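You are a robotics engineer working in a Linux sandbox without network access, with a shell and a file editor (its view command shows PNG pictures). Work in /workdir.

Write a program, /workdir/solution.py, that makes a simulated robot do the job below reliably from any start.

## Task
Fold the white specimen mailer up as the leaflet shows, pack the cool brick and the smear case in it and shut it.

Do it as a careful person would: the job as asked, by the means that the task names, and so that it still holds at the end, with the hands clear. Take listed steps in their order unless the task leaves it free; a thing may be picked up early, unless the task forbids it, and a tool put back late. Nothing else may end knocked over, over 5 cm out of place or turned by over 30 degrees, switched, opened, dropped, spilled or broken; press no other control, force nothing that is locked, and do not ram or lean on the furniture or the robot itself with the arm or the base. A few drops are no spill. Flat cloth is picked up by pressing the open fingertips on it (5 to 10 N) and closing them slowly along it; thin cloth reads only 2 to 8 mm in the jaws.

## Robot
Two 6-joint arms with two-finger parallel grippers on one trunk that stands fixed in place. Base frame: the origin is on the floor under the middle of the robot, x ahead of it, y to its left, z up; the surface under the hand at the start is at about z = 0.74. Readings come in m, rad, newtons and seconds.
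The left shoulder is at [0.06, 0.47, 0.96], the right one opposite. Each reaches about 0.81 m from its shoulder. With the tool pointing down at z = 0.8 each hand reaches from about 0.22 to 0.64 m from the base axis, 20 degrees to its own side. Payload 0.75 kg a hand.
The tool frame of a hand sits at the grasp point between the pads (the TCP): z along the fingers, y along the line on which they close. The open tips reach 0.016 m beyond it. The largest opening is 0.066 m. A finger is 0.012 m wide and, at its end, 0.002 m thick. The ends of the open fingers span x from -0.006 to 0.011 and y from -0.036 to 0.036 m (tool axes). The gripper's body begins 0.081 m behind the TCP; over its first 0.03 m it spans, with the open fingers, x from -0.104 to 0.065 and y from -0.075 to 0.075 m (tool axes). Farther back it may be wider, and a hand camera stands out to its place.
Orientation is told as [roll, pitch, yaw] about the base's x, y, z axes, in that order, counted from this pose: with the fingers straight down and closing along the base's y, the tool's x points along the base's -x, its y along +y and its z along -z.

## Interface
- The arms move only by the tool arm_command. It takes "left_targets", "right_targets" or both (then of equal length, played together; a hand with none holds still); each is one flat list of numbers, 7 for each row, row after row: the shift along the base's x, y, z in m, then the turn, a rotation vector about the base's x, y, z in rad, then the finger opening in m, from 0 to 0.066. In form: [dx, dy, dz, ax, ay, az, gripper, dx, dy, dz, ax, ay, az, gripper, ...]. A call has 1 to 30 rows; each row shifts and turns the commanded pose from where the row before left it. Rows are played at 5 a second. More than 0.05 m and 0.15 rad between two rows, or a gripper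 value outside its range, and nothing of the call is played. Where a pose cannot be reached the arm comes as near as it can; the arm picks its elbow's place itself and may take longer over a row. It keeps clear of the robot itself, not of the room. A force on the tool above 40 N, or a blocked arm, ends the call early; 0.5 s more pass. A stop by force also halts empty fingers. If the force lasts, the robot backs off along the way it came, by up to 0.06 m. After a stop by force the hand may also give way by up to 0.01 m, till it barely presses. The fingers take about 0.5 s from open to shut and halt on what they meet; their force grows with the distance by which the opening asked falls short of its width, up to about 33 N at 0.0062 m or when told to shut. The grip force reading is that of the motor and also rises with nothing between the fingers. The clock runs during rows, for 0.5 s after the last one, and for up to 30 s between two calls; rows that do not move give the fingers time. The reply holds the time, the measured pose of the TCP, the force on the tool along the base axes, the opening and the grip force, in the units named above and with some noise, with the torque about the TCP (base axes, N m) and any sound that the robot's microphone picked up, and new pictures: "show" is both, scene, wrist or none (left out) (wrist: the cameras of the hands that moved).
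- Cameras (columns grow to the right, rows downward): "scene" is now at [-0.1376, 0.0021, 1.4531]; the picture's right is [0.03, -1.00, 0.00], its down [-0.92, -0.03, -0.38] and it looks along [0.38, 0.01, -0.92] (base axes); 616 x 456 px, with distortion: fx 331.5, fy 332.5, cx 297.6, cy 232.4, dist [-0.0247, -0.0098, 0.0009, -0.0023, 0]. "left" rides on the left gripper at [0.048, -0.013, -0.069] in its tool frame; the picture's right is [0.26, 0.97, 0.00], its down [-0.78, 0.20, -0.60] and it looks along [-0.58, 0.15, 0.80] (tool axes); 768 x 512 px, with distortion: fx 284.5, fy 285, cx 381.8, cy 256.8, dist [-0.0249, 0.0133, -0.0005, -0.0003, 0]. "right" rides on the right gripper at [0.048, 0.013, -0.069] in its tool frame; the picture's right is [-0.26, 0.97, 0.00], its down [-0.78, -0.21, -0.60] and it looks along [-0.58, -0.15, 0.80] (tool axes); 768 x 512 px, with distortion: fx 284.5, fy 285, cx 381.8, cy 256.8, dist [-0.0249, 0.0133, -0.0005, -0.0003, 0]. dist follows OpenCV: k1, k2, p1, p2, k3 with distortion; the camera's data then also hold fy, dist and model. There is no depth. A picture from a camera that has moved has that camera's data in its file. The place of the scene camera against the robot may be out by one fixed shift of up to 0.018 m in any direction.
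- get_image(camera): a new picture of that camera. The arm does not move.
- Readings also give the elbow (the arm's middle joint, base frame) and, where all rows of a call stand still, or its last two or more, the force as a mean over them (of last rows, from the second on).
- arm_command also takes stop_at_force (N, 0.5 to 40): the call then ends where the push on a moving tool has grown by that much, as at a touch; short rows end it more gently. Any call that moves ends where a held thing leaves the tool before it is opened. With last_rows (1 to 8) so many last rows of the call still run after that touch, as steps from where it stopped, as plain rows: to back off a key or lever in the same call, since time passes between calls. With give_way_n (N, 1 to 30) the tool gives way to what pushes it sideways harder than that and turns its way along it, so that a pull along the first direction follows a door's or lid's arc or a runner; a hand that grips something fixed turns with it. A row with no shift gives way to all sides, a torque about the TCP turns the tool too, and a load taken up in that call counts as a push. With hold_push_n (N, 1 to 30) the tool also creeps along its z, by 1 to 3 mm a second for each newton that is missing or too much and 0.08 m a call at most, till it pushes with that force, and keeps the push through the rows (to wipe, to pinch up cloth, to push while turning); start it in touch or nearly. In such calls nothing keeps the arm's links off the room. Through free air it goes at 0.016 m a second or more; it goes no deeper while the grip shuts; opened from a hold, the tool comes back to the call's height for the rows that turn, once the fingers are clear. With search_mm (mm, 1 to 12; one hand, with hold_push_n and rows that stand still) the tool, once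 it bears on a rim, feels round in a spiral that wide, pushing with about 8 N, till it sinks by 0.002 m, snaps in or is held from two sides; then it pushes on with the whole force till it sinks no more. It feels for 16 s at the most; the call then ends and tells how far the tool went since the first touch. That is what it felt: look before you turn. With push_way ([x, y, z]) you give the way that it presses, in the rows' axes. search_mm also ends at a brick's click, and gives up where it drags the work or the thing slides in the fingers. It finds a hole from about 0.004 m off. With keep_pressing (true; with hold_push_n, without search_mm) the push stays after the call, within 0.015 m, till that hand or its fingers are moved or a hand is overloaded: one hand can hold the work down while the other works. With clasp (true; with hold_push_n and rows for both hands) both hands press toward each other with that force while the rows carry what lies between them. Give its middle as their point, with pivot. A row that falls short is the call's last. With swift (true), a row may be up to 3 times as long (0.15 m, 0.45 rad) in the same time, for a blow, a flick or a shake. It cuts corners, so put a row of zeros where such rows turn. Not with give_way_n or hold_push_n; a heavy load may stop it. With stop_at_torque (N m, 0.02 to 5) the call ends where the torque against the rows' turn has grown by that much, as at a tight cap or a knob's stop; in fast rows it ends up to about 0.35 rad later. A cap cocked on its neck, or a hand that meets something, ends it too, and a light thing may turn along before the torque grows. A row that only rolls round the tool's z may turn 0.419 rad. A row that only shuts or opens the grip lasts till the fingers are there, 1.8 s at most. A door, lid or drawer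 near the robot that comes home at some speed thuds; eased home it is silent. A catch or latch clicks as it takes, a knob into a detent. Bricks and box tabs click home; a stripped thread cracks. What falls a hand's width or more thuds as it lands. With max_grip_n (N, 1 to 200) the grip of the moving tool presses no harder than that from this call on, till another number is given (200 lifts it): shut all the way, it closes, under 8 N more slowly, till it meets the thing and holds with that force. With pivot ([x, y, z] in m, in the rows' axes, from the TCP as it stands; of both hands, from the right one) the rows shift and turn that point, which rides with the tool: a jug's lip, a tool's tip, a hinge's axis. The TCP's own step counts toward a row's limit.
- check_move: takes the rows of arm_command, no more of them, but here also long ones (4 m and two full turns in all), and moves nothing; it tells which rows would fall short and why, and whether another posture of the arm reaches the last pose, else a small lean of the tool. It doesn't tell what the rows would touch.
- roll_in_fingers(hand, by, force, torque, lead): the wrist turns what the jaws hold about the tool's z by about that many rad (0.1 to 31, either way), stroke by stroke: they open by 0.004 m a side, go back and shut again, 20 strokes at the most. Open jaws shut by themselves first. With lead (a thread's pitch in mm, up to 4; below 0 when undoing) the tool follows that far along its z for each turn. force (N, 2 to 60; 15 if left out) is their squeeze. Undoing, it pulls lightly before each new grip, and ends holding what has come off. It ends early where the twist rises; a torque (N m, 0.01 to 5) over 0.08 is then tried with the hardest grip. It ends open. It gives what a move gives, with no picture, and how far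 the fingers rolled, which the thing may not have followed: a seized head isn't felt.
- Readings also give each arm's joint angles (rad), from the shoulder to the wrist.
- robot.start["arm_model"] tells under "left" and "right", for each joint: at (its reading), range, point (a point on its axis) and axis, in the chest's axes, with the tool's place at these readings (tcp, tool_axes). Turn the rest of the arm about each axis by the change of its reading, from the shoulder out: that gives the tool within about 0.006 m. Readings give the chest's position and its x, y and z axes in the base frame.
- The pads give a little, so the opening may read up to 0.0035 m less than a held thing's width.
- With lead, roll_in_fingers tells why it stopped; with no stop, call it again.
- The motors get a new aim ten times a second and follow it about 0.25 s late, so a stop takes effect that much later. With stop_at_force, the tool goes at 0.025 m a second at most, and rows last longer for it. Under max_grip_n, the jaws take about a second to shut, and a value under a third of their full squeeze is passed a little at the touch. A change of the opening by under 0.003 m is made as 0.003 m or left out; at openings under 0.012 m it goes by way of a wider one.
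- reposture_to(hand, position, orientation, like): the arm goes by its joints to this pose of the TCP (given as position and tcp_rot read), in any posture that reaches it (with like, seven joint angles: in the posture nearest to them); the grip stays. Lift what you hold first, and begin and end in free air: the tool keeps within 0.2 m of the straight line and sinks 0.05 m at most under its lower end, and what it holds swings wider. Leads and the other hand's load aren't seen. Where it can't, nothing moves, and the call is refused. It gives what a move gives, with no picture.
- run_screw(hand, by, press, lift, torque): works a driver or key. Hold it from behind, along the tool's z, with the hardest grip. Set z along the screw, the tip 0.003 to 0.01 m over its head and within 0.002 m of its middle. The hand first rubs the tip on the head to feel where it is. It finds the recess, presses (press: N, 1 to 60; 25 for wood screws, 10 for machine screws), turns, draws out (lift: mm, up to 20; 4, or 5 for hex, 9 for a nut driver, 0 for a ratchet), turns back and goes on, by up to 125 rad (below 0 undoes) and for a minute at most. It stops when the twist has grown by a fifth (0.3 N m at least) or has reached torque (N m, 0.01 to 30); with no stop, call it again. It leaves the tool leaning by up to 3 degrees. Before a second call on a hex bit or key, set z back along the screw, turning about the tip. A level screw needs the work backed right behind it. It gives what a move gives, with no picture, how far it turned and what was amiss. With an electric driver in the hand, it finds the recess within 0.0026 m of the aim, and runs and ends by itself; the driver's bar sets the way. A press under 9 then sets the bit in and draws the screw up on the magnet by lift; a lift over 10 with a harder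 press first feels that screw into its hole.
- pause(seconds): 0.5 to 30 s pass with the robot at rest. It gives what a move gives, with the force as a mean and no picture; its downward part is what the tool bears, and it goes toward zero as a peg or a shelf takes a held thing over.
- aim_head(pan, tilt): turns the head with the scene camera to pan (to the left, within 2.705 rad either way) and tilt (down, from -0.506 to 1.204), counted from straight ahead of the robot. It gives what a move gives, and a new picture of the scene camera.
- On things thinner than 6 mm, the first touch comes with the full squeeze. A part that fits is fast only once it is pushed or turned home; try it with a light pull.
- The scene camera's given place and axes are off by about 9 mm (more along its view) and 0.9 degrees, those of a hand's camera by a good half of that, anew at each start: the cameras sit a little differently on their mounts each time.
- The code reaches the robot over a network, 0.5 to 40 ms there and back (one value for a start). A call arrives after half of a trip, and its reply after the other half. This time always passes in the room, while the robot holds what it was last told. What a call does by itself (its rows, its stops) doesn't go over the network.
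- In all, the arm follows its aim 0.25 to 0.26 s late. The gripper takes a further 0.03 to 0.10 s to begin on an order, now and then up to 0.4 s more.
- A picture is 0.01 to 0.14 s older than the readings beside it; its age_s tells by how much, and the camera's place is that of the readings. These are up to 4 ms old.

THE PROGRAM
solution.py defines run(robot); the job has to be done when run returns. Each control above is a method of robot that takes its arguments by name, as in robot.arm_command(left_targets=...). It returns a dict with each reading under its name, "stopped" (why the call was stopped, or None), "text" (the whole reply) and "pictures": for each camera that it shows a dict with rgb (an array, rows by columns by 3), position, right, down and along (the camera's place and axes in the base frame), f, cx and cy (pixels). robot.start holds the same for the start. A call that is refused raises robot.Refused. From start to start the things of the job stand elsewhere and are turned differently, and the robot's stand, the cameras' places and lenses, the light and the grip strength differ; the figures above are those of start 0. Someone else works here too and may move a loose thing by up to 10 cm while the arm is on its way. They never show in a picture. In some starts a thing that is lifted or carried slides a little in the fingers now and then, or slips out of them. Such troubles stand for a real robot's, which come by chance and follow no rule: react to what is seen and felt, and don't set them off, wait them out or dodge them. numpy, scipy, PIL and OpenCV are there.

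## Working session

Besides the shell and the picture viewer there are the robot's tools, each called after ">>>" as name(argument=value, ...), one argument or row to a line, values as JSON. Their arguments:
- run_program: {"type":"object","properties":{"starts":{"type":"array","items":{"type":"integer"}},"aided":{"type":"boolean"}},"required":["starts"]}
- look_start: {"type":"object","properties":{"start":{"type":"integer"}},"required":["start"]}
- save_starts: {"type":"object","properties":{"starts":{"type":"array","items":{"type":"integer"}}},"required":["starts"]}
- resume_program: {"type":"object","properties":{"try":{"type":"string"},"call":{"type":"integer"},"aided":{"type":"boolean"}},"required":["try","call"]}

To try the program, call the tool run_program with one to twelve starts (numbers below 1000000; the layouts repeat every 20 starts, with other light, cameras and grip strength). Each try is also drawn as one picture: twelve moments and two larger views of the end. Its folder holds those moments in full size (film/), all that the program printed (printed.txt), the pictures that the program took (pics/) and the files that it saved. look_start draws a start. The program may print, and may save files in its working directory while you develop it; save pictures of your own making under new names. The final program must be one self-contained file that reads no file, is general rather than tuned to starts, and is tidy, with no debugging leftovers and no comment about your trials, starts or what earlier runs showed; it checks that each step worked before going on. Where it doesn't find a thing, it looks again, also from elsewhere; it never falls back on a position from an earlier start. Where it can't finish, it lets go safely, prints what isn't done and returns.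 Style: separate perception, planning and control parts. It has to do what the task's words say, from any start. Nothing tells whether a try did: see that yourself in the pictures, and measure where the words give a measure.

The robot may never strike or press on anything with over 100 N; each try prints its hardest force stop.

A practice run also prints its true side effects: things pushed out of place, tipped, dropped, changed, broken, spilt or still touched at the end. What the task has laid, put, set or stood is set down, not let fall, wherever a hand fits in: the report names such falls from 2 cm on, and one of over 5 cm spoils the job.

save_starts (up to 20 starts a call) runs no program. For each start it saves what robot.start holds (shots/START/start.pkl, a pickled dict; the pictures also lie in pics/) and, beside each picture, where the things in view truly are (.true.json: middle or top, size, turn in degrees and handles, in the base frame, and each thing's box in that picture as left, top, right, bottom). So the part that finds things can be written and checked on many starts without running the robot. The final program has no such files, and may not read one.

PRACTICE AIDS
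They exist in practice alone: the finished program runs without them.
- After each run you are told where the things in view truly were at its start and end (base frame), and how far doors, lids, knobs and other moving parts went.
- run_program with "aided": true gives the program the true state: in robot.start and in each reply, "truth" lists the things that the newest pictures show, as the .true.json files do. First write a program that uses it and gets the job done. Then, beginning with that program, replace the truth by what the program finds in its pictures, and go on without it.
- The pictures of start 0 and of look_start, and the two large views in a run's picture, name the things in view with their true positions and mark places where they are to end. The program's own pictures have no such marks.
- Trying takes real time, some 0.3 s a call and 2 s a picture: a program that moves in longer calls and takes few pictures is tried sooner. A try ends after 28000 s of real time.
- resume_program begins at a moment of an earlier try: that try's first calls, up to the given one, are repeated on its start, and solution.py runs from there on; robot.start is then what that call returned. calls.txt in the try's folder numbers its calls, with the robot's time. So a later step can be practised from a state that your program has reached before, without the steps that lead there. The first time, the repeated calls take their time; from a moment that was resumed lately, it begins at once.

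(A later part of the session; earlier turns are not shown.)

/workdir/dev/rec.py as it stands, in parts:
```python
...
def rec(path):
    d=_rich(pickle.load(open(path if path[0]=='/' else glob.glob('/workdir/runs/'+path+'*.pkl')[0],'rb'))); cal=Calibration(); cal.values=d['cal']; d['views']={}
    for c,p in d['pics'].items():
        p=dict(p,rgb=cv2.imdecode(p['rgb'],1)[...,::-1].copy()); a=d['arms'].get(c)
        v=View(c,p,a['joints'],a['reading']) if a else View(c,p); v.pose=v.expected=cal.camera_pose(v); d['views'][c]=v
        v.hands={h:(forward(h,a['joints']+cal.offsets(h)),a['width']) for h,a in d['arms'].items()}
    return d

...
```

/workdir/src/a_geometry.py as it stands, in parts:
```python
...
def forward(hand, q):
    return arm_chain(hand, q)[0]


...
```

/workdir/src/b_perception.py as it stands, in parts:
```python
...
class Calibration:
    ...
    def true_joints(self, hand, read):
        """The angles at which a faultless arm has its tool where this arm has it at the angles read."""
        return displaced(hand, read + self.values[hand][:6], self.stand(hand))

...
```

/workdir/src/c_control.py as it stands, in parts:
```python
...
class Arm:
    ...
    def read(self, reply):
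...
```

View /workdir/runs/087_start14/film.png

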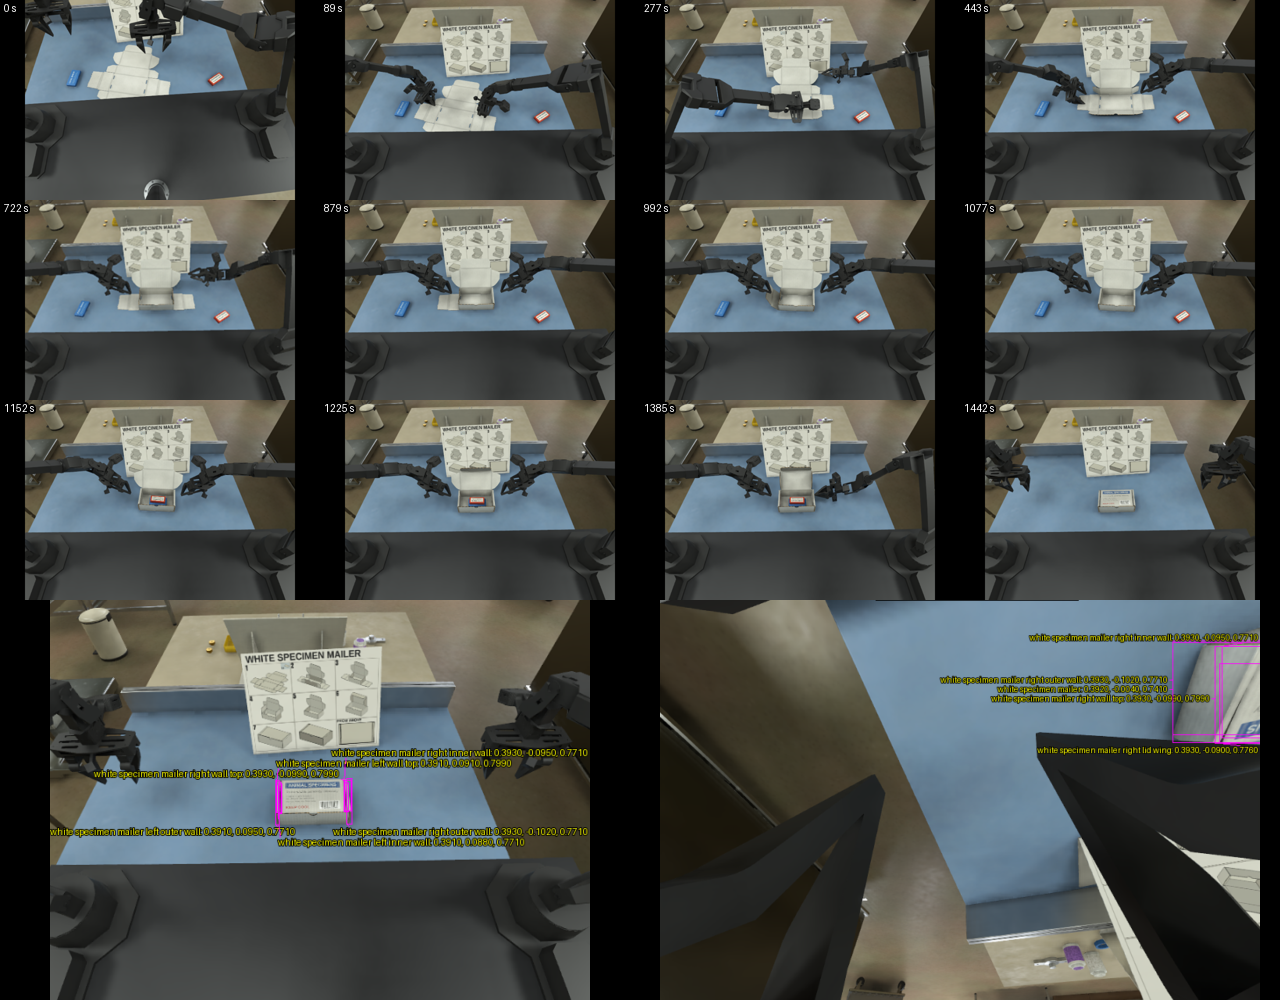

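```bash
cd /workdir && cat src/b_track.py && cat dev/vt.py
```

```text
# ---- following the mailer while it is folded ----

def lineage(name):
    return [] if name == "base" else [name] + lineage(PANELS[name].parent)


def edge_samples():
    """Points on all cut edges and creases: their panel's number, place, outward direction, and whether cut."""
    rows = []
    for number, (name, rim) in enumerate(rim_samples(5 * MM).items()):
        beyond = rim[:, :2] + 2.5 * MM * rim[:, 2:]
        joined = {other: inside_polygon(panel.outline, beyond) for other, panel in PANELS.items()}
        to_child = np.any([joined[other] & (PANELS[other].parent == name) for other in PANELS], 0)
        cut = ~joined.get(PANELS[name].parent, to_child)
        tab = (np.abs(rim[:, 3]) > 0.9) & (np.abs(np.abs(rim[:, 0]) - 0.03) < 0.014)
        vague = name.endswith("inner") & (tab | ~cut)
        rows.append(np.c_[np.full(len(rim), number), rim, cut][~to_child & ~vague])
    rows = np.vstack(rows)
    level = np.zeros(len(rows))
    return rows[:, 0].astype(int), np.c_[rows[:, 1:3], level + CARD / 2], np.c_[rows[:, 3:5], level], rows[:, 5] > 0


EDGE_PANEL, EDGE_PLACE, EDGE_OUTWARD, EDGE_CUT = edge_samples()
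EDGE_TURNS_WITH = {crease: np.array([crease in lineage(name) for name in PANELS])[EDGE_PANEL] for crease in CREASES}


def card_depth(panels, eye, rays):
    """How far along each unit ray from `eye` the nearest panel lies."""
    depth = np.full(len(rays), np.inf)
    for name, pose in panels.items():
        start, ways, outline = pose.inverse() @ eye, rays @ pose.R, PANELS[name].outline
        distance = (CARD / 2 - start[2]) / (ways[:, 2] + 1e-12)
        spots = start[:2] + distance[:, None] * ways[:, :2]
        hit = (distance > 0) & (distance < depth) & ((spots > outline.min(0)) & (spots < outline.max(0))).all(1)
        hit[hit] = inside_polygon(outline, spots[hit])
        depth[hit] = distance[hit]
    return depth


class Edges:
    """The mailer's edges that a view should show: brown lines amid card, and steps from card to the background."""

    def __init__(self, view, mailer, chosen=slice(None)):
        self.view, panels, eye = view, mailer.panels(), view.pose.p
        numbers = np.arange(len(EDGE_PANEL))[chosen]
        cut = EDGE_CUT[numbers]
        R = np.array([pose.R for pose in panels.values()])[EDGE_PANEL[numbers]]
        middle = np.array([pose.p for pose in panels.values()])[EDGE_PANEL[numbers]]
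        middle += np.einsum("nij,nj->ni", R, EDGE_PLACE[numbers])
        outward = np.einsum("nij,nj->ni", R, EDGE_OUTWARD[numbers])
        distance = np.linalg.norm(middle - eye, axis=1, keepdims=True)
        sight, pixel = (middle - eye) / distance, distance / view.focal[0]
        facing = -R[:, :, 2] * np.sign(dots(R[:, :, 2], sight))[:, None]
        along = np.cross(facing, outward)
        across = np.cross(sight, along)
        across /= np.linalg.norm(across, axis=1, keepdims=True)

        beyond = middle + (CARD / 2 + 2.5 * pixel) * across - eye
        behind = card_depth(panels, eye, beyond / np.linalg.norm(beyond, axis=1, keepdims=True))
        line = np.isfinite(behind)
        points = middle + ~line[:, None] * CARD / 2 * np.where(cut[:, None], facing, across)
        pixels, normals = image_normals(view, points, along, across)
        width = cut * np.maximum(dots(view.project(points - CARD * facing) - pixels, normals), 0)
        seen = (np.minimum(card_depth(panels, eye, sight), behind) > distance[:, 0] - 4 * MM) & view.shows(points)
        seen &= ~line | ((width > 1.3) & (behind > distance[:, 0] + 8 * MM))
        self.numbers, self.points, self.pixels, self.normals = numbers[seen], points[seen], pixels[seen], normals[seen]
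        self.line, self.width = line[seen], width[seen]
        fall = np.maximum(-sight[seen, 2], 1e-3)
        self.plain = self.line | (eye[0] + sight[seen, 0] * (eye[2] - TABLE_Z) / fall < LEAFLET_FOOT)

    def search(self, radius):
        """How far out each edge really lies, in pixels, and which were found."""
        if len(self.pixels) == 0:
            return np.zeros(0), np.zeros(0, bool)
        view, offsets = self.view, np.arange(-radius - 0.5, radius + 0.6, 0.5)
        tangent = self.normals[:, None, ::-1] * (1, -1)

        def colour(shift):
            pixels = self.pixels[:, None] + (offsets + np.reshape(shift, (-1, 1)))[..., None] * self.normals[:, None]
            return sum(sample(view.rgb, pixels + k * tangent) for k in (-2, 0, 2)) / 3

        table, card = view.tints
        inner, outer = view.whiteness(colour(-1)), view.whiteness(colour(1))
        far = colour(self.width + 2.5)
        brown = warmth(colour(self.width / 2)) > card + 0.1
        step = (outer < 0.72 * inner) & (np.abs(warmth(colour(-2.5)) - card) < 0.2)
        step &= ((warmth(far) < (table + card) / 2) & (far[..., 2] > 0.3 * inner)) | (brown & (self.width > 1.5)[:, None])

        flanks = np.minimum(*(view.whiteness(colour(k * (self.width / 2 + 1))) for k in (-1, 1)))
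        core = sum(colour(k * self.width / 3) for k in (-1, 0, 1)) / 3
        valley = (view.whiteness(core) < 0.7 * flanks) & (warmth(core) > card + 0.1)

        line = self.line[:, None]
        strength = np.where(line, flanks - view.whiteness(core), inner - outer)
        offset, height = strongest_step(strength, np.where(line, valley, step), offsets, radius)
        return offset, height > 12

    def support(self, radius, penalty):
        """Edges that are found count for the mailer's shape; plain ones that are missing count against it."""
        offset, found = self.search(radius)
        return np.where(found, 0.7 - 0.5 * np.minimum((offset / radius) ** 2, 1), -penalty * self.plain).sum()

    def share_found(self):
        return (self.search(2.0)[1] & self.plain).sum() / max(self.plain.sum(), 40)


CREASE_RANGES = {"front": (-3, 120), "back": (-3, 120), "lid": (-48, 96), "tuck": (-15, 111), "ear": (-42, 132),
                 "wing": (-24, 126), "outer": (0, 96), "inner": (0, 100)}
TOP_SHARE = 0.82    # the wall's narrow top is not seen by itself: it is taken to bend this much for each degree of the inner wall


def turned(mailer, crease, angle):
    top = {crease.replace("inner", "top"): TOP_SHARE * angle} if crease.endswith("inner") else {}
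    return mailer.bent({crease: angle, **top})


def scan_crease(views, mailer, crease, reach):
    """The mailer with one crease turned to where the pictures show it."""
    kind, start = crease.split()[-1], mailer.angles[crease]
    angles = start + np.arange(-reach, reach + 1, 1.5 if kind == "inner" else 3.0)
    angles = np.unique(np.clip(angles, *CREASE_RANGES[kind]))
    chosen = EDGE_PANEL == list(PANELS).index(crease) if kind == "outer" else EDGE_TURNS_WITH[crease]

    def evidence(shape, edges=slice(None), penalty=1.2):
        support = sum(Edges(view, shape, edges).support(3.0, penalty) for view in views)
        return support - 0.1 * penalty * abs(shape.angles[crease] - start)

    scores = np.array([evidence(turned(mailer, crease, angle), chosen, 0.3) for angle in angles])
    peaks = [k for k in np.argsort(-scores) if scores[k] == scores[max(k - 3, 0):k + 4].max()]
    shapes = [turned(mailer, crease, angles[k]) for k in peaks[:3]]
    if kind == "outer":
        shapes = [scan_crease(views, shape, crease.replace("outer", "inner"), reach) for shape in shapes]
    return max(shapes + [mailer], key=evidence)


def fit_mailer(views, mailer, creases, radii, chosen=slice(None)):
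    """Adjusts the mailer's place, the given creases and, a little, the cameras' poses to the edges found."""
    count = 3 + len(creases)
    spread = np.r_[0.05, 0.05, 0.3, [0.2] * len(creases), np.tile([0.008] * 3 + [0.0015] * 3, len(views))]
    for radius in radii:
        panels, centre = mailer.panels(), mailer.pose.p
        slopes, offsets, strayed = [], [], [np.zeros(count)]
        for k, view in enumerate(views):
            edges = Edges(view, mailer, chosen)
            offset, found = edges.search(max(radius / 2, 2) if view.camera == "scene" else radius)
            points, normals = edges.points[found], edges.normals[found]
            pull = np.stack([dots(view.project(points + 1e-4 * e) - edges.pixels[found], normals) / 1e-4 for e in np.eye(3)], 1)
            moment = np.cross(points - centre, pull)
            rows = np.zeros((len(points), len(spread)))
            rows[:, :3] = np.c_[pull[:, :2], moment[:, 2]]
            for column, crease in enumerate(creases, 3):
                pose, panel = panels[crease], PANELS[crease]
                rows[:, column] = np.cross(points - pose @ panel.pivot, pull) @ (pose.R @ panel.axis)
                rows[:, column] *= EDGE_TURNS_WITH[crease][edges.numbers[found]] * (1 + TOP_SHARE * crease.endswith("inner"))
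            rows[:, count + 6 * k:count + 6 * k + 6] = -np.c_[moment, pull]
            moved = view.pose @ view.expected.inverse()
            strayed.append(np.r_[vec_rot(moved.R), moved @ centre - centre])
            slopes.append(rows)
            offsets.append(offset[found])
        slopes, offsets, change = np.vstack(slopes), np.concatenate(offsets), np.zeros(len(spread))
        for scale in np.geomspace(radius, max(radius / 6, 0.5), 6):
            weights = 0.4 / (1 + ((offsets - slopes @ change) / scale) ** 2)
            change = np.linalg.solve(slopes.T * weights @ slopes + np.diag(spread ** -2),
                                     slopes.T @ (weights * offsets) - np.concatenate(strayed) / spread ** 2)
        mailer = Mailer(Pose(centre + (*change[:2], 0), rot_z(change[2]) @ mailer.pose.R), mailer.angles)
        for crease, turn in zip(creases, change[3:]):
            mailer = turned(mailer, crease, mailer.angles[crease] + np.degrees(turn))
        for view, six in zip(views, change[count:].reshape(-1, 6)):
            view.pose = Pose(centre) @ nudge(six) @ Pose(-centre) @ view.pose
    return mailer


def search_mailer(view, mailer, reach, turns):
    """The mailer moved to where its outline against the table fits a view best."""
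    table, card = view.tints
    split, lit = (table + card) / 2, view.rgb.max(-1) > 50
    is_table, is_card = (np.float32(lit & mask) for mask in (warmth(view.rgb) < split, warmth(view.rgb) > split))
    shifts = np.mgrid[-reach:reach + MM:5 * MM, -reach:reach + MM:5 * MM, 0:1].reshape(3, -1).T
    best = (-np.inf, mailer)
    for turn in turns:
        tried = Mailer(mailer.pose @ Pose(R=rot_z(turn)), mailer.angles)
        edges = Edges(view, tried, slice(None, None, 2))
        pixels, out = view.project(edges.points[~edges.line] + shifts[:, None]), 2.5 * edges.normals[~edges.line]
        if pixels.size:
            scores = (sample(is_card, pixels - out) * sample(is_table, pixels + out)).sum(1)
            scores -= 30 * np.linalg.norm(shifts, axis=1) + 3 * abs(turn)
            if scores.max() > best[0]:
                best = (scores.max(), Mailer(tried.pose.shifted(shifts[scores.argmax()]), mailer.angles))
    return best[1]


def locate_mailer(scene, mailer):
    """The mailer moved to where the scene camera shows it, or None if it does not."""
    best, most = None, 0.35
    for reach, widest in ((0.03, 12), (0.12, 36), (0.2, 72)):
        found = search_mailer(scene, mailer, reach, np.radians(np.arange(-widest, widest + 1, 4)))
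        found = fit_mailer([scene], found, [], (8, 4, 4))
        share, scene.pose = Edges(scene, found).share_found(), scene.expected
        if share > most + 0.05:
            best, most = found, share
        if most > 0.8 - 2 * (reach - 0.03):
            break
    return best


def refine_mailer(views, mailer, creases):
    """Where the mailer is and how the given creases stand, once its place is roughly known."""
    for view in views:
        view.pose = view.expected
    steady = ~np.any([EDGE_TURNS_WITH[crease] for crease in creases] + [np.zeros(len(EDGE_PANEL), bool)], 0)
    if sum(Edges(view, mailer, steady).plain.sum() for view in views) > 100:
        mailer = fit_mailer(views, mailer, [], (12, 8, 5), steady)
    for reach in (180, 18):
        for crease in creases:
            mailer = scan_crease(views, mailer, crease, reach)
        mailer = fit_mailer(views, mailer, creases, (8, 6, 4, 3, 2))
    return mailer


def track_mailer(views, guesses, creases):
    """The mailer as the views show it, the first being the scene camera's, and the share of its edges that they show.

    The guesses are tried in turn till one leads to a good fit.
    """
    best, most = None, 0.0
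    for guess in guesses:
        views[0].pose = views[0].expected
        mailer = refine_mailer(views, locate_mailer(views[0], guess) or guess, sorted(creases, key=CREASES.index))
        share = np.mean([Edges(view, mailer).share_found() for view in views])
        if share > most:
            best, most = mailer, share
        if most > 0.85:
            break
    return best, most


def shape_guesses(expected, before):
    """How the mailer may look after an attempt: as expected, halfway there, or as it was."""
    guesses = [expected]
    if max(abs(expected.angles[crease] - before[crease]) for crease in CREASES) > 15:
        for share in (0.65, 0.0):
            guesses.append(expected.bent({crease: angle + share * (expected.angles[crease] - angle)
                                          for crease, angle in before.items()}))
    return guesses


# ---- the things to be packed ----

def paint(rgb, item):
    """Where a top view has the item's colour."""
    if item.colour == "red":
        return rgb[..., 0] > 1.5 * rgb[..., 1:].max(-1) + 10
    warm, lit = warmth(rgb), rgb[..., 2] >= 0.55 * np.percentile(rgb[..., 2], 95)
    return lit & (warm < min(np.percentile(warm[lit], 35), -0.2) - 0.3)


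def locate_item(view, item, near, reach):
    """The pose of an item that lies flat within `reach` of a point at the level of its foot, or None."""
    cell, height = 1.5 * MM, item.size[2]
    us, vs = (np.arange(-r - 0.08, r + 0.08, cell) for r in np.broadcast_to(reach, 2))
    rgb = view.top_view(Pose(near), us, vs, height)
    painted = cv2.morphologyEx(np.uint8(paint(rgb, item)), cv2.MORPH_CLOSE, np.ones((9, 9), np.uint8))
    hulls = [cv2.convexHull(c) for c in cv2.findContours(painted, cv2.RETR_EXTERNAL, cv2.CHAIN_APPROX_SIMPLE)[0]]
    shares = np.array([cv2.contourArea(hull) for hull in hulls]) * cell ** 2 / np.prod(item.size[:2])
    if not ((shares > 0.2) & (shares < 2.2)).any():
        return None
    hull = hulls[np.argmin(np.abs(shares - 1.2))]
    seen = -np.float32(rgb[..., 2] > 0.5 * np.percentile(rgb[..., 2], 95))
    cv2.fillPoly(seen, [hull], 1.0)
    column, row = hull[:, 0].mean(0).round().astype(int)
    centre, half, play = near + (us[row], vs[column], 0), 50, 24
    seen = np.pad(seen, half + play)[row:row + 2 * (half + play) + 1, column:column + 2 * (half + play) + 1]
    eye, best = view.pose.p - centre, (-np.inf, None)
    for yaw in np.radians(np.arange(-90, 90, 1.5)):
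        corners = np.mgrid[-0.5:0.5:2j, -0.5:0.5:2j, 0:1:2j].reshape(3, -1).T * item.size @ rot_z(yaw).T
        corners = eye + (corners - eye) * (height - eye[2]) / (corners[:, 2:] - eye[2])
        shape = np.zeros((2 * half + 1, 2 * half + 1), np.float32)
        cv2.fillPoly(shape, [cv2.convexHull(np.int32(16 * (corners[:, 1::-1] / cell + half)))], 1.0, shift=4)
        scores = cv2.matchTemplate(seen, shape, cv2.TM_CCORR)
        if scores.max() > best[0]:
            shift = (np.argwhere(scores > scores.max() - 10).mean(0) - play) * cell
            best = (scores.max(), Pose(centre + (*shift, 0), rot_z(yaw)))
    return best[1]
"""python3 dev/vt.py 'glob' [draw]: test the tracker on recorded measurements"""
import sys,time
exec(open('/workdir/dev/rec.py').read())
rows=[]
for f in sorted(glob.glob('/workdir/runs/'+sys.argv[1]+'*.pkl')):
    d=rec(f); V=[d['views'][c] for c in ('scene','left','right') if c in d['views']]; t=time.time()
    C=[c for c in d['creases'] if not c.endswith('top')]; m0=Mailer(d['prior']['pose'],d['prior']['angles'])
    m,cert=track_mailer(V,shape_guesses(m0,d.get('before') or {**m0.angles,'lid':-30,'tuck':63}),C)
    print(f[14:-4],((m.pose.p-d['B'].p)[:2]*1000).round(1),np.degrees(yaw_of(m.pose)-yaw_of(d['B'])).round(1),*[f"{short(c)}={m.angles[c]:.0f}"+(f"({m.angles[c]-d['A'][c]:+.1f})" if c in d['A'] else '') for c in C],'|',round(cert,2),*[round(Edges(v,m).share_found(),2) for v in V],f'{time.time()-t:.1f}s') if d['B'] else print(f[14:-4],(m.pose.p*1000).round(),*[f"{short(c)}={m.angles[c]:.0f}" for c in C],round(cert,2))
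    if len(sys.argv)>2 and len(V)==3: rows.append(np.hstack([overlay(V[0],m,3)[3*125:3*125+512,3*200:3*400]]+[overlay(v,m)[::-1,::-1] for v in V[1:]]))
if rows: cv2.imwrite('/tmp/a.png',cv2.resize(np.vstack(rows[:4]),None,fx=0.8,fy=0.8,interpolation=cv2.INTER_AREA))
```

```bash
cd /workdir && ls runs/087_start2/m_0* runs/087_start2/m_1[0-3]* runs/087_start11/m_1[01]*; python3 dev/vt.py '087_start2/m_09' draw; cp /tmp/a.png /tmp/a1.png; python3 dev/vt.py '087_start2/m_11'; python3 dev/vt.py '087_start11/m_11'; cat dev/rec.py
```

```text
runs/087_start11/m_100.pkl
runs/087_start11/m_112.pkl
runs/087_start11/m_117.pkl
runs/087_start2/m_079.pkl
runs/087_start2/m_085.pkl
runs/087_start2/m_096.pkl
runs/087_start2/m_101.pkl
runs/087_start2/m_107.pkl
runs/087_start2/m_118.pkl
runs/087_start2/m_123.pkl
runs/087_start2/m_129.pkl
import os; os.chdir('/tmp')
exec(open('/workdir/dev/lib.py').read())
def rec(path):
    d=_rich(pickle.load(open(path if path[0]=='/' else glob.glob('/workdir/runs/'+path+'*.pkl')[0],'rb'))); cal=Calibration(); cal.values=d['cal']; d['views']={}
    for c,p in d['pics'].items():
        p=dict(p,rgb=cv2.imdecode(p['rgb'],1)[...,::-1].copy()); a=d['arms'].get(c)
        v=View(c,p,a['joints'],a['reading']) if a else View(c,p); v.pose=v.expected=cal.camera_pose(v); d['views'][c]=v
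        v.hands={h:(forward(h,a['joints']+cal.offsets(h)),a['width']) for h,a in d['arms'].items()}
    return d

def overlay(v,m,zoom=1,radius=2):
    im=cv2.resize(v.raw[...,::-1],None,fx=zoom,fy=zoom,interpolation=cv2.INTER_CUBIC); e=Edges(v,m); off,ok=e.search(radius)
    for p,k,l in zip(e.pixels,ok,e.line): cv2.circle(im,tuple(np.int32(((p+0.5)*zoom-0.5)*16)),20,((255,0,255) if l else (0,255,0)) if k else (0,0,255),-1,cv2.LINE_AA,4)
    return imTraceback (most recent call last):
  File "/workdir/dev/vt.py", line 6, in <module>
    d=rec(f); V=[d['views'][c] for c in ('scene','left','right') if c in d['views']]; t=time.time()
  File "<string>", line 8, in rec
AttributeError: 'Calibration' object has no attribute 'offsets'
Traceback (most recent call last):
  File "/workdir/dev/vt.py", line 6, in <module>
    d=rec(f); V=[d['views'][c] for c in ('scene','left','right') if c in d['views']]; t=time.time()
  File "<string>", line 8, in rec
AttributeError: 'Calibration' object has no attribute 'offsets'
Traceback (most recent call last):
  File "/workdir/dev/vt.py", line 6, in <module>
    d=rec(f); V=[d['views'][c] for c in ('scene','left','right') if c in d['views']]; t=time.time()
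  File "<string>", line 8, in rec
AttributeError: 'Calibration' object has no attribute 'offsets'
```

```bash
cd /workdir && sed -i '/v.hands=/d; s/cal.values=d\[.cal.\]/cal.values=padcal(d["cal"])/' dev/rec.py && sed -i 's/ and len(V)==3: rows/: rows/' dev/vt.py && python3 dev/vt.py '087_start2/m_09' draw; cp /tmp/a.png /tmp/a1.png; python3 dev/vt.py '087_start2/m_11'; python3 dev/vt.py '087_start11/m_11'
```

```text
087_start2/m_096 [-5.9 -0.5] -0.4 back=0(-0.1) lid=-1(+0.2) | 0.74 0.73 0.75 3.5s
087_start2/m_118 [-6.  -0.8] -0.2 back=4(-0.1) lid=-1(-0.0) | 0.72 0.74 0.69 3.4s
087_start11/m_112 [ 5.8 -0.2] -0.7 back=0(+0.1) lid=-0(-0.4) | 0.63 0.7 0.56 3.4s
087_start11/m_117 [5.8 0.2] -0.7 back=-0(-0.2) lid=0 | 0.71 0.82 0.62 0.68 4.3s
```

```bash
cd /workdir && cat src/b_perception.py
```

```text
# ======================================================================================
# Perception
# ======================================================================================

class View:
    """One picture with its lens, and the pose of its camera as read and as now believed."""

    def __init__(self, camera, picture, joints=None, tool=None):
        self.camera, self.joints = camera, joints
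        self.focal = np.array([picture["f"], picture.get("fy", picture["f"])], float)
        self.centre = np.array([picture["cx"], picture["cy"]], float)
        self.dist = np.array(picture.get("dist", np.zeros(5)), float)
        axes = np.array([picture["right"], picture["down"], picture["along"]], float).T
        self.read = Pose(picture["position"], Rotation.from_matrix(axes).as_matrix())
        self.mount = None if tool is None else tool.inverse() @ self.read
        self.pose = self.expected = self.read
        self.hands = {}
        self.raw = np.asarray(picture["rgb"])

    @cached_property
    def rgb(self):
        return cv2.GaussianBlur(self.raw.astype(np.float32), (0, 0), 0.7)

    @cached_property
    def tints(self):
        """The warmth of the table and of white card in this picture."""
        spots = np.mgrid[0.2:0.65:60j, -0.45:0.45:120j, TABLE_Z:TABLE_Z:1j].reshape(3, -1).T
        colours = sample(self.rgb, self.project(spots)[None])[0]
        return tints(colours)

    def whiteness(self, rgb):
        """The brightness of card; it falls to nothing on the blue table and on brown cut edges."""
        table, card = np.exp(self.tints)
        red, blue = rgb[..., 0], rgb[..., 2]
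        return np.maximum(np.minimum((red - table * blue) / max(card - table, 0.15), 2 * blue - red / card), 0)

    def shows(self, points):
        """Which points are in the picture, and behind neither the robot's deck nor a hand."""
        pixels, local = self.project(points), self.pose.inverse() @ points
        seen = ((pixels > 8) & (pixels < np.array(self.raw.shape[1::-1]) - 8)).all(1)
        seen &= np.linalg.norm(local[:, :2], axis=1) < 1.7 * local[:, 2]
        rays = points - self.pose.p
        if self.camera == "scene":
            seen &= self.pose.p[2] + rays[:, 2] * (PLATFORM_FRONT - 0.01 - self.pose.p[0]) / rays[:, 0] > PLATFORM_TOP - 0.01
        for hand, (tool, opening) in self.hands.items():
            eye, local = tool.inverse() @ self.expected.p, tool.inverse() @ points
            for solid in hand_solids(hand, round(opening / MM)):
                seen &= ~solid.hides(eye, local)
        return seen

    def project(self, points, pose=None):
        pose = pose or self.pose
        local = (points - pose.p) @ pose.R
        depth = np.maximum(local[..., 2], 1e-3)
        x, y = local[..., 0] / depth, local[..., 1] / depth
        k1, k2, p1, p2, k3 = self.dist
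        r2 = np.minimum(x * x + y * y, 3.0)
        radial = 1 + r2 * (k1 + r2 * (k2 + r2 * k3))
        bent = np.stack([x * radial + 2 * p1 * x * y + p2 * (r2 + 2 * x * x),
                         y * radial + p1 * (r2 + 2 * y * y) + 2 * p2 * x * y], -1)
        return bent * self.focal + self.centre

    def rays(self, pixels):
        lens = np.array([[self.focal[0], 0, self.centre[0]], [0, self.focal[1], self.centre[1]], [0, 0, 1]])
        flat = cv2.undistortPoints(np.asarray(pixels, float).reshape(-1, 1, 2), lens, self.dist)[:, 0]
        return np.c_[flat, np.ones(len(flat))] @ self.pose.R.T

    def on_level(self, pixels, z):
        rays = self.rays(pixels)
        return self.pose.p + rays * ((z - self.pose.p[2]) / rays[:, 2])[:, None]

    def top_view(self, frame, us, vs, height):
        """The picture as laid on a plane of `frame`; rows run along u, columns along v."""
        u, v = np.meshgrid(us, vs, indexing="ij")
        return sample(self.rgb, self.project(frame @ np.stack([u, v, np.full_like(u, height)], -1)))


def sample(image, pixels):
    grid = np.clip(pixels, -50, 5000).astype(np.float32)
    return cv2.remap(image, grid[..., 0], grid[..., 1], cv2.INTER_LINEAR, borderMode=cv2.BORDER_CONSTANT)


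def warmth(rgb):
    """Red against blue: about 0 on card, clearly negative on the table, whatever the shade."""
    return np.log((rgb[..., 0] + 6) / (rgb[..., 2] + 6))


def tints(rgb):
    """The warmth of the table and of card, among colours that hold both."""
    grey, warm = rgb.mean(-1), warmth(rgb)
    lit = grey >= 0.42 * np.percentile(grey, 97)
    return np.percentile(warm[lit], 25), np.median(warm[rgb[..., 0] >= np.percentile(rgb[..., 0], 97)])


def card_or_table(rgb):
    """+1 where a top view shows card, -1 where it shows the table, 0 elsewhere."""
    grey, warm = rgb.mean(-1), warmth(rgb)
    lit = grey > 0.42 * np.percentile(grey, 97)
    if lit.sum() < 50:
        return np.zeros(grey.shape, np.float32)
    cold, white = np.percentile(warm[lit], 15), np.median(warm[rgb[..., 0] >= np.percentile(rgb[..., 0], 96)])
    split = (cold + white) / 2
    return (lit * np.where(warm > split, 1.0 * (warm < white + 0.2), -1.0)).astype(np.float32)


def match_blank(view, frame, reach, turns, scales=(1.0,)):
    """Best match of the flat blank's shape near `frame`: (score, shift u, shift v, turn, scale)."""
    cell, half = 4 * MM, 0.32
    grid = np.arange(-half - reach, half + reach, cell)
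    seen = card_or_table(view.top_view(frame, grid, grid, CARD))
    size = int(2 * half / cell)
    best = (-np.inf,)
    for scale in scales:
        for turn in turns:
            shape = np.zeros((size, size), np.uint8)
            for panel in PANELS.values():
                corners = (panel.outline @ rot_z(turn)[:2, :2].T * scale + half) / cell
                cv2.fillPoly(shape, [np.round(corners[:, ::-1] * 16).astype(np.int32)], 1, shift=4)
            template = 2 * shape.astype(np.float32) - cv2.dilate(shape, np.ones((11, 11), np.uint8))
            _, top, _, (column, row) = cv2.minMaxLoc(cv2.matchTemplate(seen, template, cv2.TM_CCORR))
            score = top / np.abs(template).sum() * scale
            if score > best[0]:
                best = (score, row * cell - reach, column * cell - reach, turn, scale)
    return best


def rim_samples(step=4 * MM):
    """Points along the free rim of each panel in the flat blank, with the outward direction."""
    samples = {}
    for name, panel in PANELS.items():
        found = []
        for a, b in zip(panel.outline, np.roll(panel.outline, -1, 0)):
            length = np.linalg.norm(b - a)
            if length < 9 * MM:
                continue
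            count = max(1, int((length - 3 * MM) / step))
            along = (b - a) / length
            for distance in 1.5 * MM + (np.arange(count) + 0.5) / count * (length - 3 * MM):
                found.append(np.r_[a + distance * along, along[1], -along[0]])
        samples[name] = np.array(found).reshape(-1, 4)
    return samples


def flat_rim():
    """The flat blank's outer rim: points on its upper face, and outward directions."""
    rim = np.vstack(list(rim_samples().values()))
    covered = np.zeros(len(rim), bool)
    for panel in PANELS.values():
        covered |= inside_polygon(panel.outline, rim[:, :2] + 6 * MM * rim[:, 2:])
    rim = rim[~covered]
    return np.c_[rim[:, :2], np.full(len(rim), CARD)], np.c_[rim[:, 2:], np.zeros(len(rim))]


FLAT_RIM, FLAT_OUTWARD = flat_rim()


def image_normals(view, points, along, outward, pose=None):
    """Pixels of edge points and the edge's outward unit normal in the picture."""
    pixels = view.project(points, pose)
    tangent = view.project(points + MM * along, pose) - pixels
    normals = tangent[:, ::-1] * (1, -1) / (np.linalg.norm(tangent, axis=1, keepdims=True) + 1e-9)
    sense = np.sign(((view.project(points + MM * outward, pose) - pixels) * normals).sum(1))
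    return pixels, normals * sense[:, None]


def strongest_step(strength, allowed, offsets, radius):
    """For each row of a profile, the offset of its best allowed peak, and that peak's height."""
    rows = np.arange(len(strength))
    peaks = np.zeros(strength.shape, bool)
    peaks[:, 1:-1] = (strength[:, 1:-1] >= strength[:, :-2]) & (strength[:, 1:-1] >= strength[:, 2:])
    score = strength * (peaks & allowed) * np.exp(-0.5 * (offsets / radius) ** 2)
    k = np.clip(score.argmax(1), 1, len(offsets) - 2)
    a, b, c = strength[rows, k - 1], strength[rows, k], strength[rows, k + 1]
    fine = np.clip(0.5 * (a - c) / np.minimum(a - 2 * b + c, -1e-3), -1, 1)
    return offsets[k] + fine * (offsets[1] - offsets[0]), b * (score[rows, k] > 0)


def card_edges(rgb, pixels, normals, radius):
    """Finds the step from card to table along each normal: the pixels, and which were found."""
    offsets = np.arange(-radius - 5, radius + 5.01, 0.5)
    profile = sample(rgb, pixels[:, None] + offsets[None, :, None] * normals[:, None])
    inner, outer = profile[:, 4:-16], profile[:, 20:]
    strength = profile[:, 9:-11, 0] - profile[:, 11:-9, 0]
    allowed = ((warmth(inner) - warmth(outer) > 0.2) & (inner[..., 0] > 1.25 * outer[..., 0])
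               & (outer[..., 2] > 0.42 * inner[..., 2]))
    offset, height = strongest_step(strength, allowed, offsets[10:-10], radius)
    return pixels + offset[:, None] * normals, height > 5


class Sighting:
    """The flat blank's rim as found in one view, and the camera's pose against the blank."""

    def __init__(self, view, blank):
        self.view = view
        _, du, dv, turn, scale = match_blank(view, blank, 0.12, np.radians(np.arange(-9, 9.1, 3)), (0.93, 1.0, 1.07))
        relative = (blank @ table_pose(du, dv, turn, 0)).inverse() @ view.pose
        self.camera = Pose(relative.p / scale, relative.R)
        rgb, along = view.rgb, np.cross((0, 0, 1), FLAT_OUTWARD)
        for radius in (20, 12, 8, 5, 3, 3):
            pixels, normals = image_normals(view, FLAT_RIM, along, FLAT_OUTWARD, self.camera)
            found, ok = card_edges(rgb, pixels, normals, radius)
            self.points, self.pixels, self.normals = FLAT_RIM[ok], found[ok], normals[ok]
            fit = least_squares(
                lambda x: np.r_[self.misfit(self.camera @ nudge(x)), radius * x[:3], 10 * radius * x[3:]],
                np.zeros(6), loss="cauchy", f_scale=max(0.4, radius / 6), x_scale=0.01, max_nfev=15)
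            self.camera = self.camera @ nudge(fit.x)
        misfit = self.misfit(self.camera)
        close = np.abs(misfit) < 0.7
        self.good = close.sum() > max(90, 0.75 * len(misfit))
        slopes = np.array([(self.misfit(self.camera @ nudge(1e-5 * e)) - misfit)[close] / 1e-5 for e in np.eye(6)])
        doubt = np.linalg.inv(slopes @ slopes.T / 0.7 ** 2 + np.eye(6)) + np.diag([0.0012] * 3 + [0.0003] * 3) ** 2
        self.weights = np.linalg.cholesky(np.linalg.inv(doubt)).T

    def misfit(self, camera):
        return ((self.view.project(self.points, camera) - self.pixels) * self.normals).sum(1)

    def disagreement(self, camera):
        """How far another camera pose is from the sighted one, in units of what is to be expected."""
        change = self.camera.inverse() @ camera
        return self.weights @ np.r_[cv2.Rodrigues(change.R)[0][:, 0], change.p]


class Calibration:
    """What the readings miss: each arm's joint offsets, how its camera sits on its mount, and the arm on the trunk."""

    SPREAD = np.r_[[0.03, 0.015, 0.015, 0.06, 0.06, 0.06], [0.007] * 3, [0.004] * 3, [0.012, 0.012, 0.001], [0.003] * 3]

    def __init__(self):
        self.values = {"left": np.zeros(18), "right": np.zeros(18), "scene": np.zeros(6)}

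    def stand(self, hand, values=None):
        root = Pose(shoulder(hand))
        return root @ nudge((values or self.values)[hand][12:]) @ root.inverse()

    def true_joints(self, hand, read):
        """The angles at which a faultless arm has its tool where this arm has it at the angles read."""
        return displaced(hand, read + self.values[hand][:6], self.stand(hand))

    def read_joints(self, hand, true):
        return displaced(hand, true, self.stand(hand).inverse()) - self.values[hand][:6]

    def camera_pose(self, view, values=None):
        own = (values or self.values)[view.camera]
        if view.camera == "scene":
            return view.read @ nudge(own)
        return self.stand(view.camera, values) @ forward(view.camera, view.joints + own[:6]) @ view.mount @ nudge(own[6:12])

    def solve(self, sightings, blank):
        """Fits it all to sightings of the blank lying still: the blank's pose, and each sighting's strain."""
        def unpack(x):
            return {"left": x[:18], "right": x[18:36], "scene": x[36:42]}, blank @ table_pose(*x[42:])

        def strains(x):
            values, pose = unpack(x)
            return np.array([s.disagreement(pose.inverse() @ self.camera_pose(s.view, values)) for s in sightings])

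        spread = np.r_[self.SPREAD, self.SPREAD, [0.015] * 3, [0.012] * 3, 0.05, 0.05, 0.1, 0.0005]
        x, trust = np.zeros(len(spread)), np.ones(len(sightings))
        for _ in range(4):
            x = least_squares(lambda y: np.r_[(strains(y) * trust[:, None]).ravel(), y / spread], x,
                              x_scale=spread, max_nfev=8).x
            strain = np.sqrt((strains(x) ** 2).mean(1))
            trust = 1 / np.sqrt(1 + (strain / 1.5) ** 2)
        self.values, pose = unpack(x)
        return pose, strain
```

```bash
cd /workdir && cat src/c_control.py
```

```text
# ======================================================================================
# Control
# ======================================================================================

MOVING_JOINTS = [0, 1, 3, 4, 5, 6]
MOST_ROWS = 30


class Arm:
    """One soft arm: where it is, what it was last told, and how far its joints trail their command."""

    SAG = np.array([0, 2.6, 2.0, 0, 3.0, 0]) * 1e-3            # rad for each N m of weight
    DRAG = np.array([2.5, 3.2, 4.0, 2.6, 3.6, 3.2]) * 1e-3     # rad, against the joint's motion
    STIFFNESS = np.array([60.0, 260, 210, 30, 60, 10])         # N m for each rad
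    GIVE = 0.2                                                 # share of the strain that the joints really move
    DRAG_BY_LOAD = np.array([0, 1.4, 1.05, 0, 0, 0]) * 1e-3

    def __init__(self, hand, reply):
        self.hand = hand
        self.read(reply)
        self.aim = self.reading
        self.grip = OPEN
        self.sense = np.zeros(6)
        self.restart()

    def read(self, reply):
        def value(name):
            return np.array(reply[f"{self.hand}_{name}"], float)

        self.reading = Pose(value("position"), Rotation.from_euler("xyz", value("tcp_rot")).as_matrix() @ FINGERS_DOWN)
        coarse = value("joint angles")[MOVING_JOINTS]
        off = forward(self.hand, coarse)
        error = np.r_[(self.reading.p - off.p) / 0.1e-3, vec_rot(self.reading.R @ off.R.T) / 0.5e-3]
        slopes = jacobian(self.hand, coarse) / np.array([0.1e-3] * 3 + [0.5e-3] * 3)[:, None]
        self.joints = coarse + np.linalg.solve(slopes.T @ slopes + np.eye(6) / 1.5e-3 ** 2, slopes.T @ error)
        self.width, self.force = float(value("width")), value("contact_force")

    def lead(self, q, sense):
        """How far the command must be ahead of joint angles q that are moving in that sense."""
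        load = weight_torques(self.hand, q)
        return -self.SAG * load + (self.DRAG + self.DRAG_BY_LOAD * np.abs(load)) * sense

    def softness(self):
        """How far the fingertips sink for each newton of a downward push that nothing bears."""
        return (jacobian(self.hand, self.joints, TIP)[2] ** 2 / self.STIFFNESS).sum()

    def commands(self, joint_path, pushes):
        """The aims that make the joints follow the path while the fingertips push with the given forces."""
        aims = []
        self.travel = np.zeros(6)
        self.holding &= np.allclose(joint_path[-1], self.goal, atol=1e-4)
        for q, push in zip(joint_path, pushes):
            strain = jacobian(self.hand, q, TIP)[:3].T @ push / self.STIFFNESS
            moved = q + self.GIVE * strain - self.turning_point
            going = (np.abs(moved) > 1.2e-3) | (moved * self.sense > 0)
            sense = np.where(going, np.sign(moved), self.sense)
            self.travel = np.where(sense == self.sense, self.travel, 0) + np.abs(moved) * going
            self.turning_point, self.sense = self.turning_point + moved * going, sense
            aims.append(forward(self.hand, q + self.lead(q, self.sense) + strain))
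            self.goal, self.push = q, np.array(push, float)
        return aims

    def restart(self):
        """Plans the next move from where the arm is, not from where it was sent."""
        self.goal, self.turning_point, self.push, self.holding = self.joints, self.joints, np.zeros(3), False

    def halt(self):
        """After a stop the command is the pose then measured, under which the arm has since sagged."""
        load = weight_torques(self.hand, self.joints)
        sagged = np.maximum(self.SAG * np.abs(load) - 0.5 * (self.DRAG + self.DRAG_BY_LOAD * np.abs(load)), 0)
        self.aim = forward(self.hand, self.joints - np.sign(load) * sagged)

    def learn(self):
        """After a move through free air, corrects the record of the command by where the arm came to rest."""
        told = inverse(self.hand, self.aim, self.joints)
        implied = self.joints + self.lead(self.joints, self.sense)
        if told is None or abs(self.joints[4]) < 0.15:
            self.aim = self.aim.toward(forward(self.hand, implied), 0.5)
        else:
            missed = implied - told
            trust = np.where((self.travel > 6e-3) | (np.abs(missed) > 0.012), 0.85, 0.4)
            self.aim = forward(self.hand, told + trust * missed)
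        self.restart()


class Rig:
    """The robot's two arms and its cameras, in true coordinates."""

    def __init__(self, robot):
        self.robot = robot
        self.reply = robot.start
        self.calibration = Calibration()
        self.arms = {hand: Arm(hand, robot.start) for hand in HANDS}
        self.sounds = []

    def take(self, reply):
        self.reply = reply
        for heard in re.findall(r"heard: (.*)", reply["text"]):
            self.sounds += heard.split(", ")
        for arm in self.arms.values():
            arm.read(reply)

    def joints(self, hand):
        return self.calibration.true_joints(hand, self.arms[hand].joints)

    def tool(self, hand):
        return forward(hand, self.joints(hand))

    def goal(self, hand):
        return forward(hand, self.calibration.true_joints(hand, self.arms[hand].goal))

    def look(self, camera):
        picture = self.robot.get_image(camera=camera)["pictures"][camera]
        arm = self.arms.get(camera)
        view = View(camera, picture, arm.joints, arm.reading) if arm else View(camera, picture)
        view.pose = view.expected = self.calibration.camera_pose(view)
        view.hands = {hand: (self.tool(hand), self.arms[hand].width) for hand in HANDS}
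        return view

    def solve_path(self, hand, poses):
        path, q = [], self.joints(hand)
        for pose in poses:
            q = inverse(hand, pose, q)
            if q is None or joint_margin(self.calibration.read_joints(hand, q)) < 0.02:
                raise Setback(f"the {hand} hand cannot reach {np.round(pose.p, 3)}")
            path.append(q)
        return path

    def play(self, joint_paths, grips=None, free=True, pushes=None, **options):
        """Plays paths of true joint angles, one entry a row; `grips` holds an opening or one for each row."""
        count = max(len(path) for path in joint_paths.values())
        rows = {}
        for hand, path in joint_paths.items():
            arm = self.arms[hand]
            path = [self.calibration.read_joints(hand, q) for q in path]
            grip = np.atleast_1d((grips or {}).get(hand, arm.grip))
            aims = arm.commands(path, np.broadcast_to((pushes or {}).get(hand, np.zeros(3)), (len(path), 3)))
            rows[hand] = [(aims[min(k, len(aims) - 1)], grip[min(k, len(grip) - 1)]) for k in range(count)]
        self.run_rows(rows, options)
        if free:
            for hand in joint_paths:
                self.arms[hand].learn()

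    def run_rows(self, rows, options):
        """Sends rows of (aim, opening), going on after stops that mean no harm."""
        stops = 0
        while len(next(iter(rows.values()))):
            rows = self.within_limits(rows)
            count = len(next(iter(rows.values())))
            resting = {hand: [(arm.aim, arm.grip)] * count for hand, arm in self.arms.items() if hand not in rows}
            before = {hand: arm.reading for hand, arm in self.arms.items()}
            played = MOST_ROWS
            trouble = self.send({hand: part[:played] for hand, part in rows.items()}, options)
            if trouble:
                stop = re.search(r"row (\d+) \((left|right) hand\)", trouble)
                stops += 1 if "held thing left" in trouble else 4
                if stop is None or stops > 12 or not self.harmless(trouble, stop.group(2), before):
                    for arm in self.arms.values():
                        arm.restart()
                    raise Setback(trouble.split(";")[0])
                played, rows = int(stop.group(1)) - 1, {**rows, **resting}
            rows = {hand: part[played:] for hand, part in rows.items()}

    def harmless(self, trouble, hand, before):
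        """Whether a stop came of card slipping between the jaws, or of a jolt to a hand that only holds the work down."""
        arm = self.arms[hand]
        jolt = "force on the tool" in trouble and arm.holding and arm.reading.near(before[hand], 4 * MM, 0.03)
        return jolt or "held thing left" in trouble

    def within_limits(self, rows):
        """Splits rows that are too long for the robot."""
        split = {hand: [] for hand in rows}
        before = {hand: self.arms[hand].aim for hand in rows}
        for step in zip(*rows.values()):
            step = dict(zip(rows, step))
            parts = max(int(np.max(np.divide(before[hand].gap(aim), (0.048, 0.145)))) + 1
                        for hand, (aim, _) in step.items())
            for hand, (aim, grip) in step.items():
                split[hand] += [(before[hand].toward(aim, (k + 1) / parts), grip) for k in range(parts)]
                before[hand] = aim
        return split

    def send(self, rows, options):
        """Sends one call's rows, and gives the reason if they were not played as asked."""
        targets, last = {}, {}
        for hand, part in rows.items():
            flat, before = [], self.arms[hand].aim
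            for aim, grip in part:
                flat += [*(aim.p - before.p), *vec_rot(aim.R @ before.R.T), np.clip(grip, 0, OPEN)]
                before = aim
            targets[f"{hand}_targets"], last[hand] = [float(x) for x in flat], (before, float(flat[-1]))
        try:
            self.take(self.robot.arm_command(show="none", **targets, **options))
        except self.robot.Refused as refusal:
            return f"a move was refused: {refusal}"
        for hand in rows:
            self.arms[hand].aim, self.arms[hand].grip = last[hand]
        short = [hand for hand in rows if f"{hand} hand out of reach" in self.reply["text"]]
        for hand in HANDS if self.reply["stopped"] else short:
            self.arms[hand].halt()
        return self.reply["stopped"] or (f"the {short[0]} hand fell short" if short else None)

    def follow(self, paths, grips=None, step=4 * MM, free=False, pushes=None, **options):
        """Leads the hands in straight lines through their lists of poses, in step with each other.

        `grips` and `pushes` hold one value for a hand, or one for each of its poses.
        """
        count = max(len(path) for path in paths.values())

        def padded(values):
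            return list(values) + [values[-1]] * (count - len(values))

        knots = {hand: [(self.goal(hand), self.arms[hand].grip, self.arms[hand].push)] + list(zip(
            padded(path), padded(np.atleast_1d((grips or {}).get(hand, self.arms[hand].grip))),
            padded(np.reshape((pushes or {}).get(hand, np.zeros(3)), (-1, 3))))) for hand, path in paths.items()}
        dense = {hand: [] for hand in paths}
        for k in range(count):
            parts = max(int(np.max(np.divide(own[k][0].gap(own[k + 1][0]), (step, min(0.13, 9 * step))))) + 1
                        for own in knots.values())
            for hand, own in knots.items():
                (pose, grip, push), (next_pose, next_grip, next_push) = own[k:k + 2]
                dense[hand] += [(pose.toward(next_pose, s), grip + s * (next_grip - grip), push + s * (next_push - push))
                                for s in np.arange(1, parts + 1) / parts]
        self.play({hand: self.solve_path(hand, [row[0] for row in rows]) for hand, rows in dense.items()},
                  {hand: [row[1] for row in rows] for hand, rows in dense.items()}, free,
                  {hand: [row[2] for row in rows] for hand, rows in dense.items()}, **options)

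    def swing(self, hand, joint_path, opening):
        """Swings a hand through free air along a path of joint angles, easing into its end."""
        tail = [joint_path[-2] + share * (joint_path[-1] - joint_path[-2]) for share in (0.7, 1.0)]
        self.play({hand: joint_path[1:-1] + tail}, {hand: opening})

    def grip(self, openings, rows=3, **options):
        self.run_rows({hand: [(self.arms[hand].aim, width)] * rows for hand, width in openings.items()}, options)
```

```bash
cd /workdir && python3 - <<'E'
s=open('dev/rec.py').read()
s=s.replace("d['views'][c]=v\n","d['views'][c]=v\n        v.hands={h:(forward(h,cal.true_joints(h,a['joints'])),a['width']) for h,a in d['arms'].items()}\n")
open('dev/rec.py','w').write(s)
E
python3 dev/vt.py '087_start2/m_09' draw; cp /tmp/a.png /tmp/a1.png; python3 dev/vt.py '087_start2/m_11'; python3 dev/vt.py '087_start11/m_11'; sed -n 85,101p runs/087_start2/calls.txt | cut -c1-200
```

```text
087_start2/m_096 [-6.  -0.5] -0.3 back=1(+0.0) lid=-1(+0.1) | 0.97 0.96 0.97 3.0s
087_start2/m_118 [-30.   5.] -0.4 back=9(+4.6) lid=30(+30.9) | 0.33 0.45 0.21 2.8s
087_start11/m_112 [-23.2   5.5] -2.6 back=39(+39.0) lid=24(+23.7) | 0.31 0.4 0.21 1.8s
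087_start11/m_117 [5.8 0.2] -0.7 back=-0(-0.2) lid=0 | 0.84 0.96 0.74 0.82 4.3s
85 146.1 s get_image
86 152.7 s arm_command
87 154.2 s arm_command
88 155.7 s arm_command
89 157.3 s arm_command
90 163.5 s arm_command
91 168.0 s pause
92 171.0 s arm_command
93 173.0 s arm_command
94 177.2 s arm_command
95 177.2 s get_image
96 177.2 s get_image
97 184.3 s arm_command
98 189.3 s arm_command
99 189.3 s get_image
100 189.3 s get_image
101 189.4 s get_image
```

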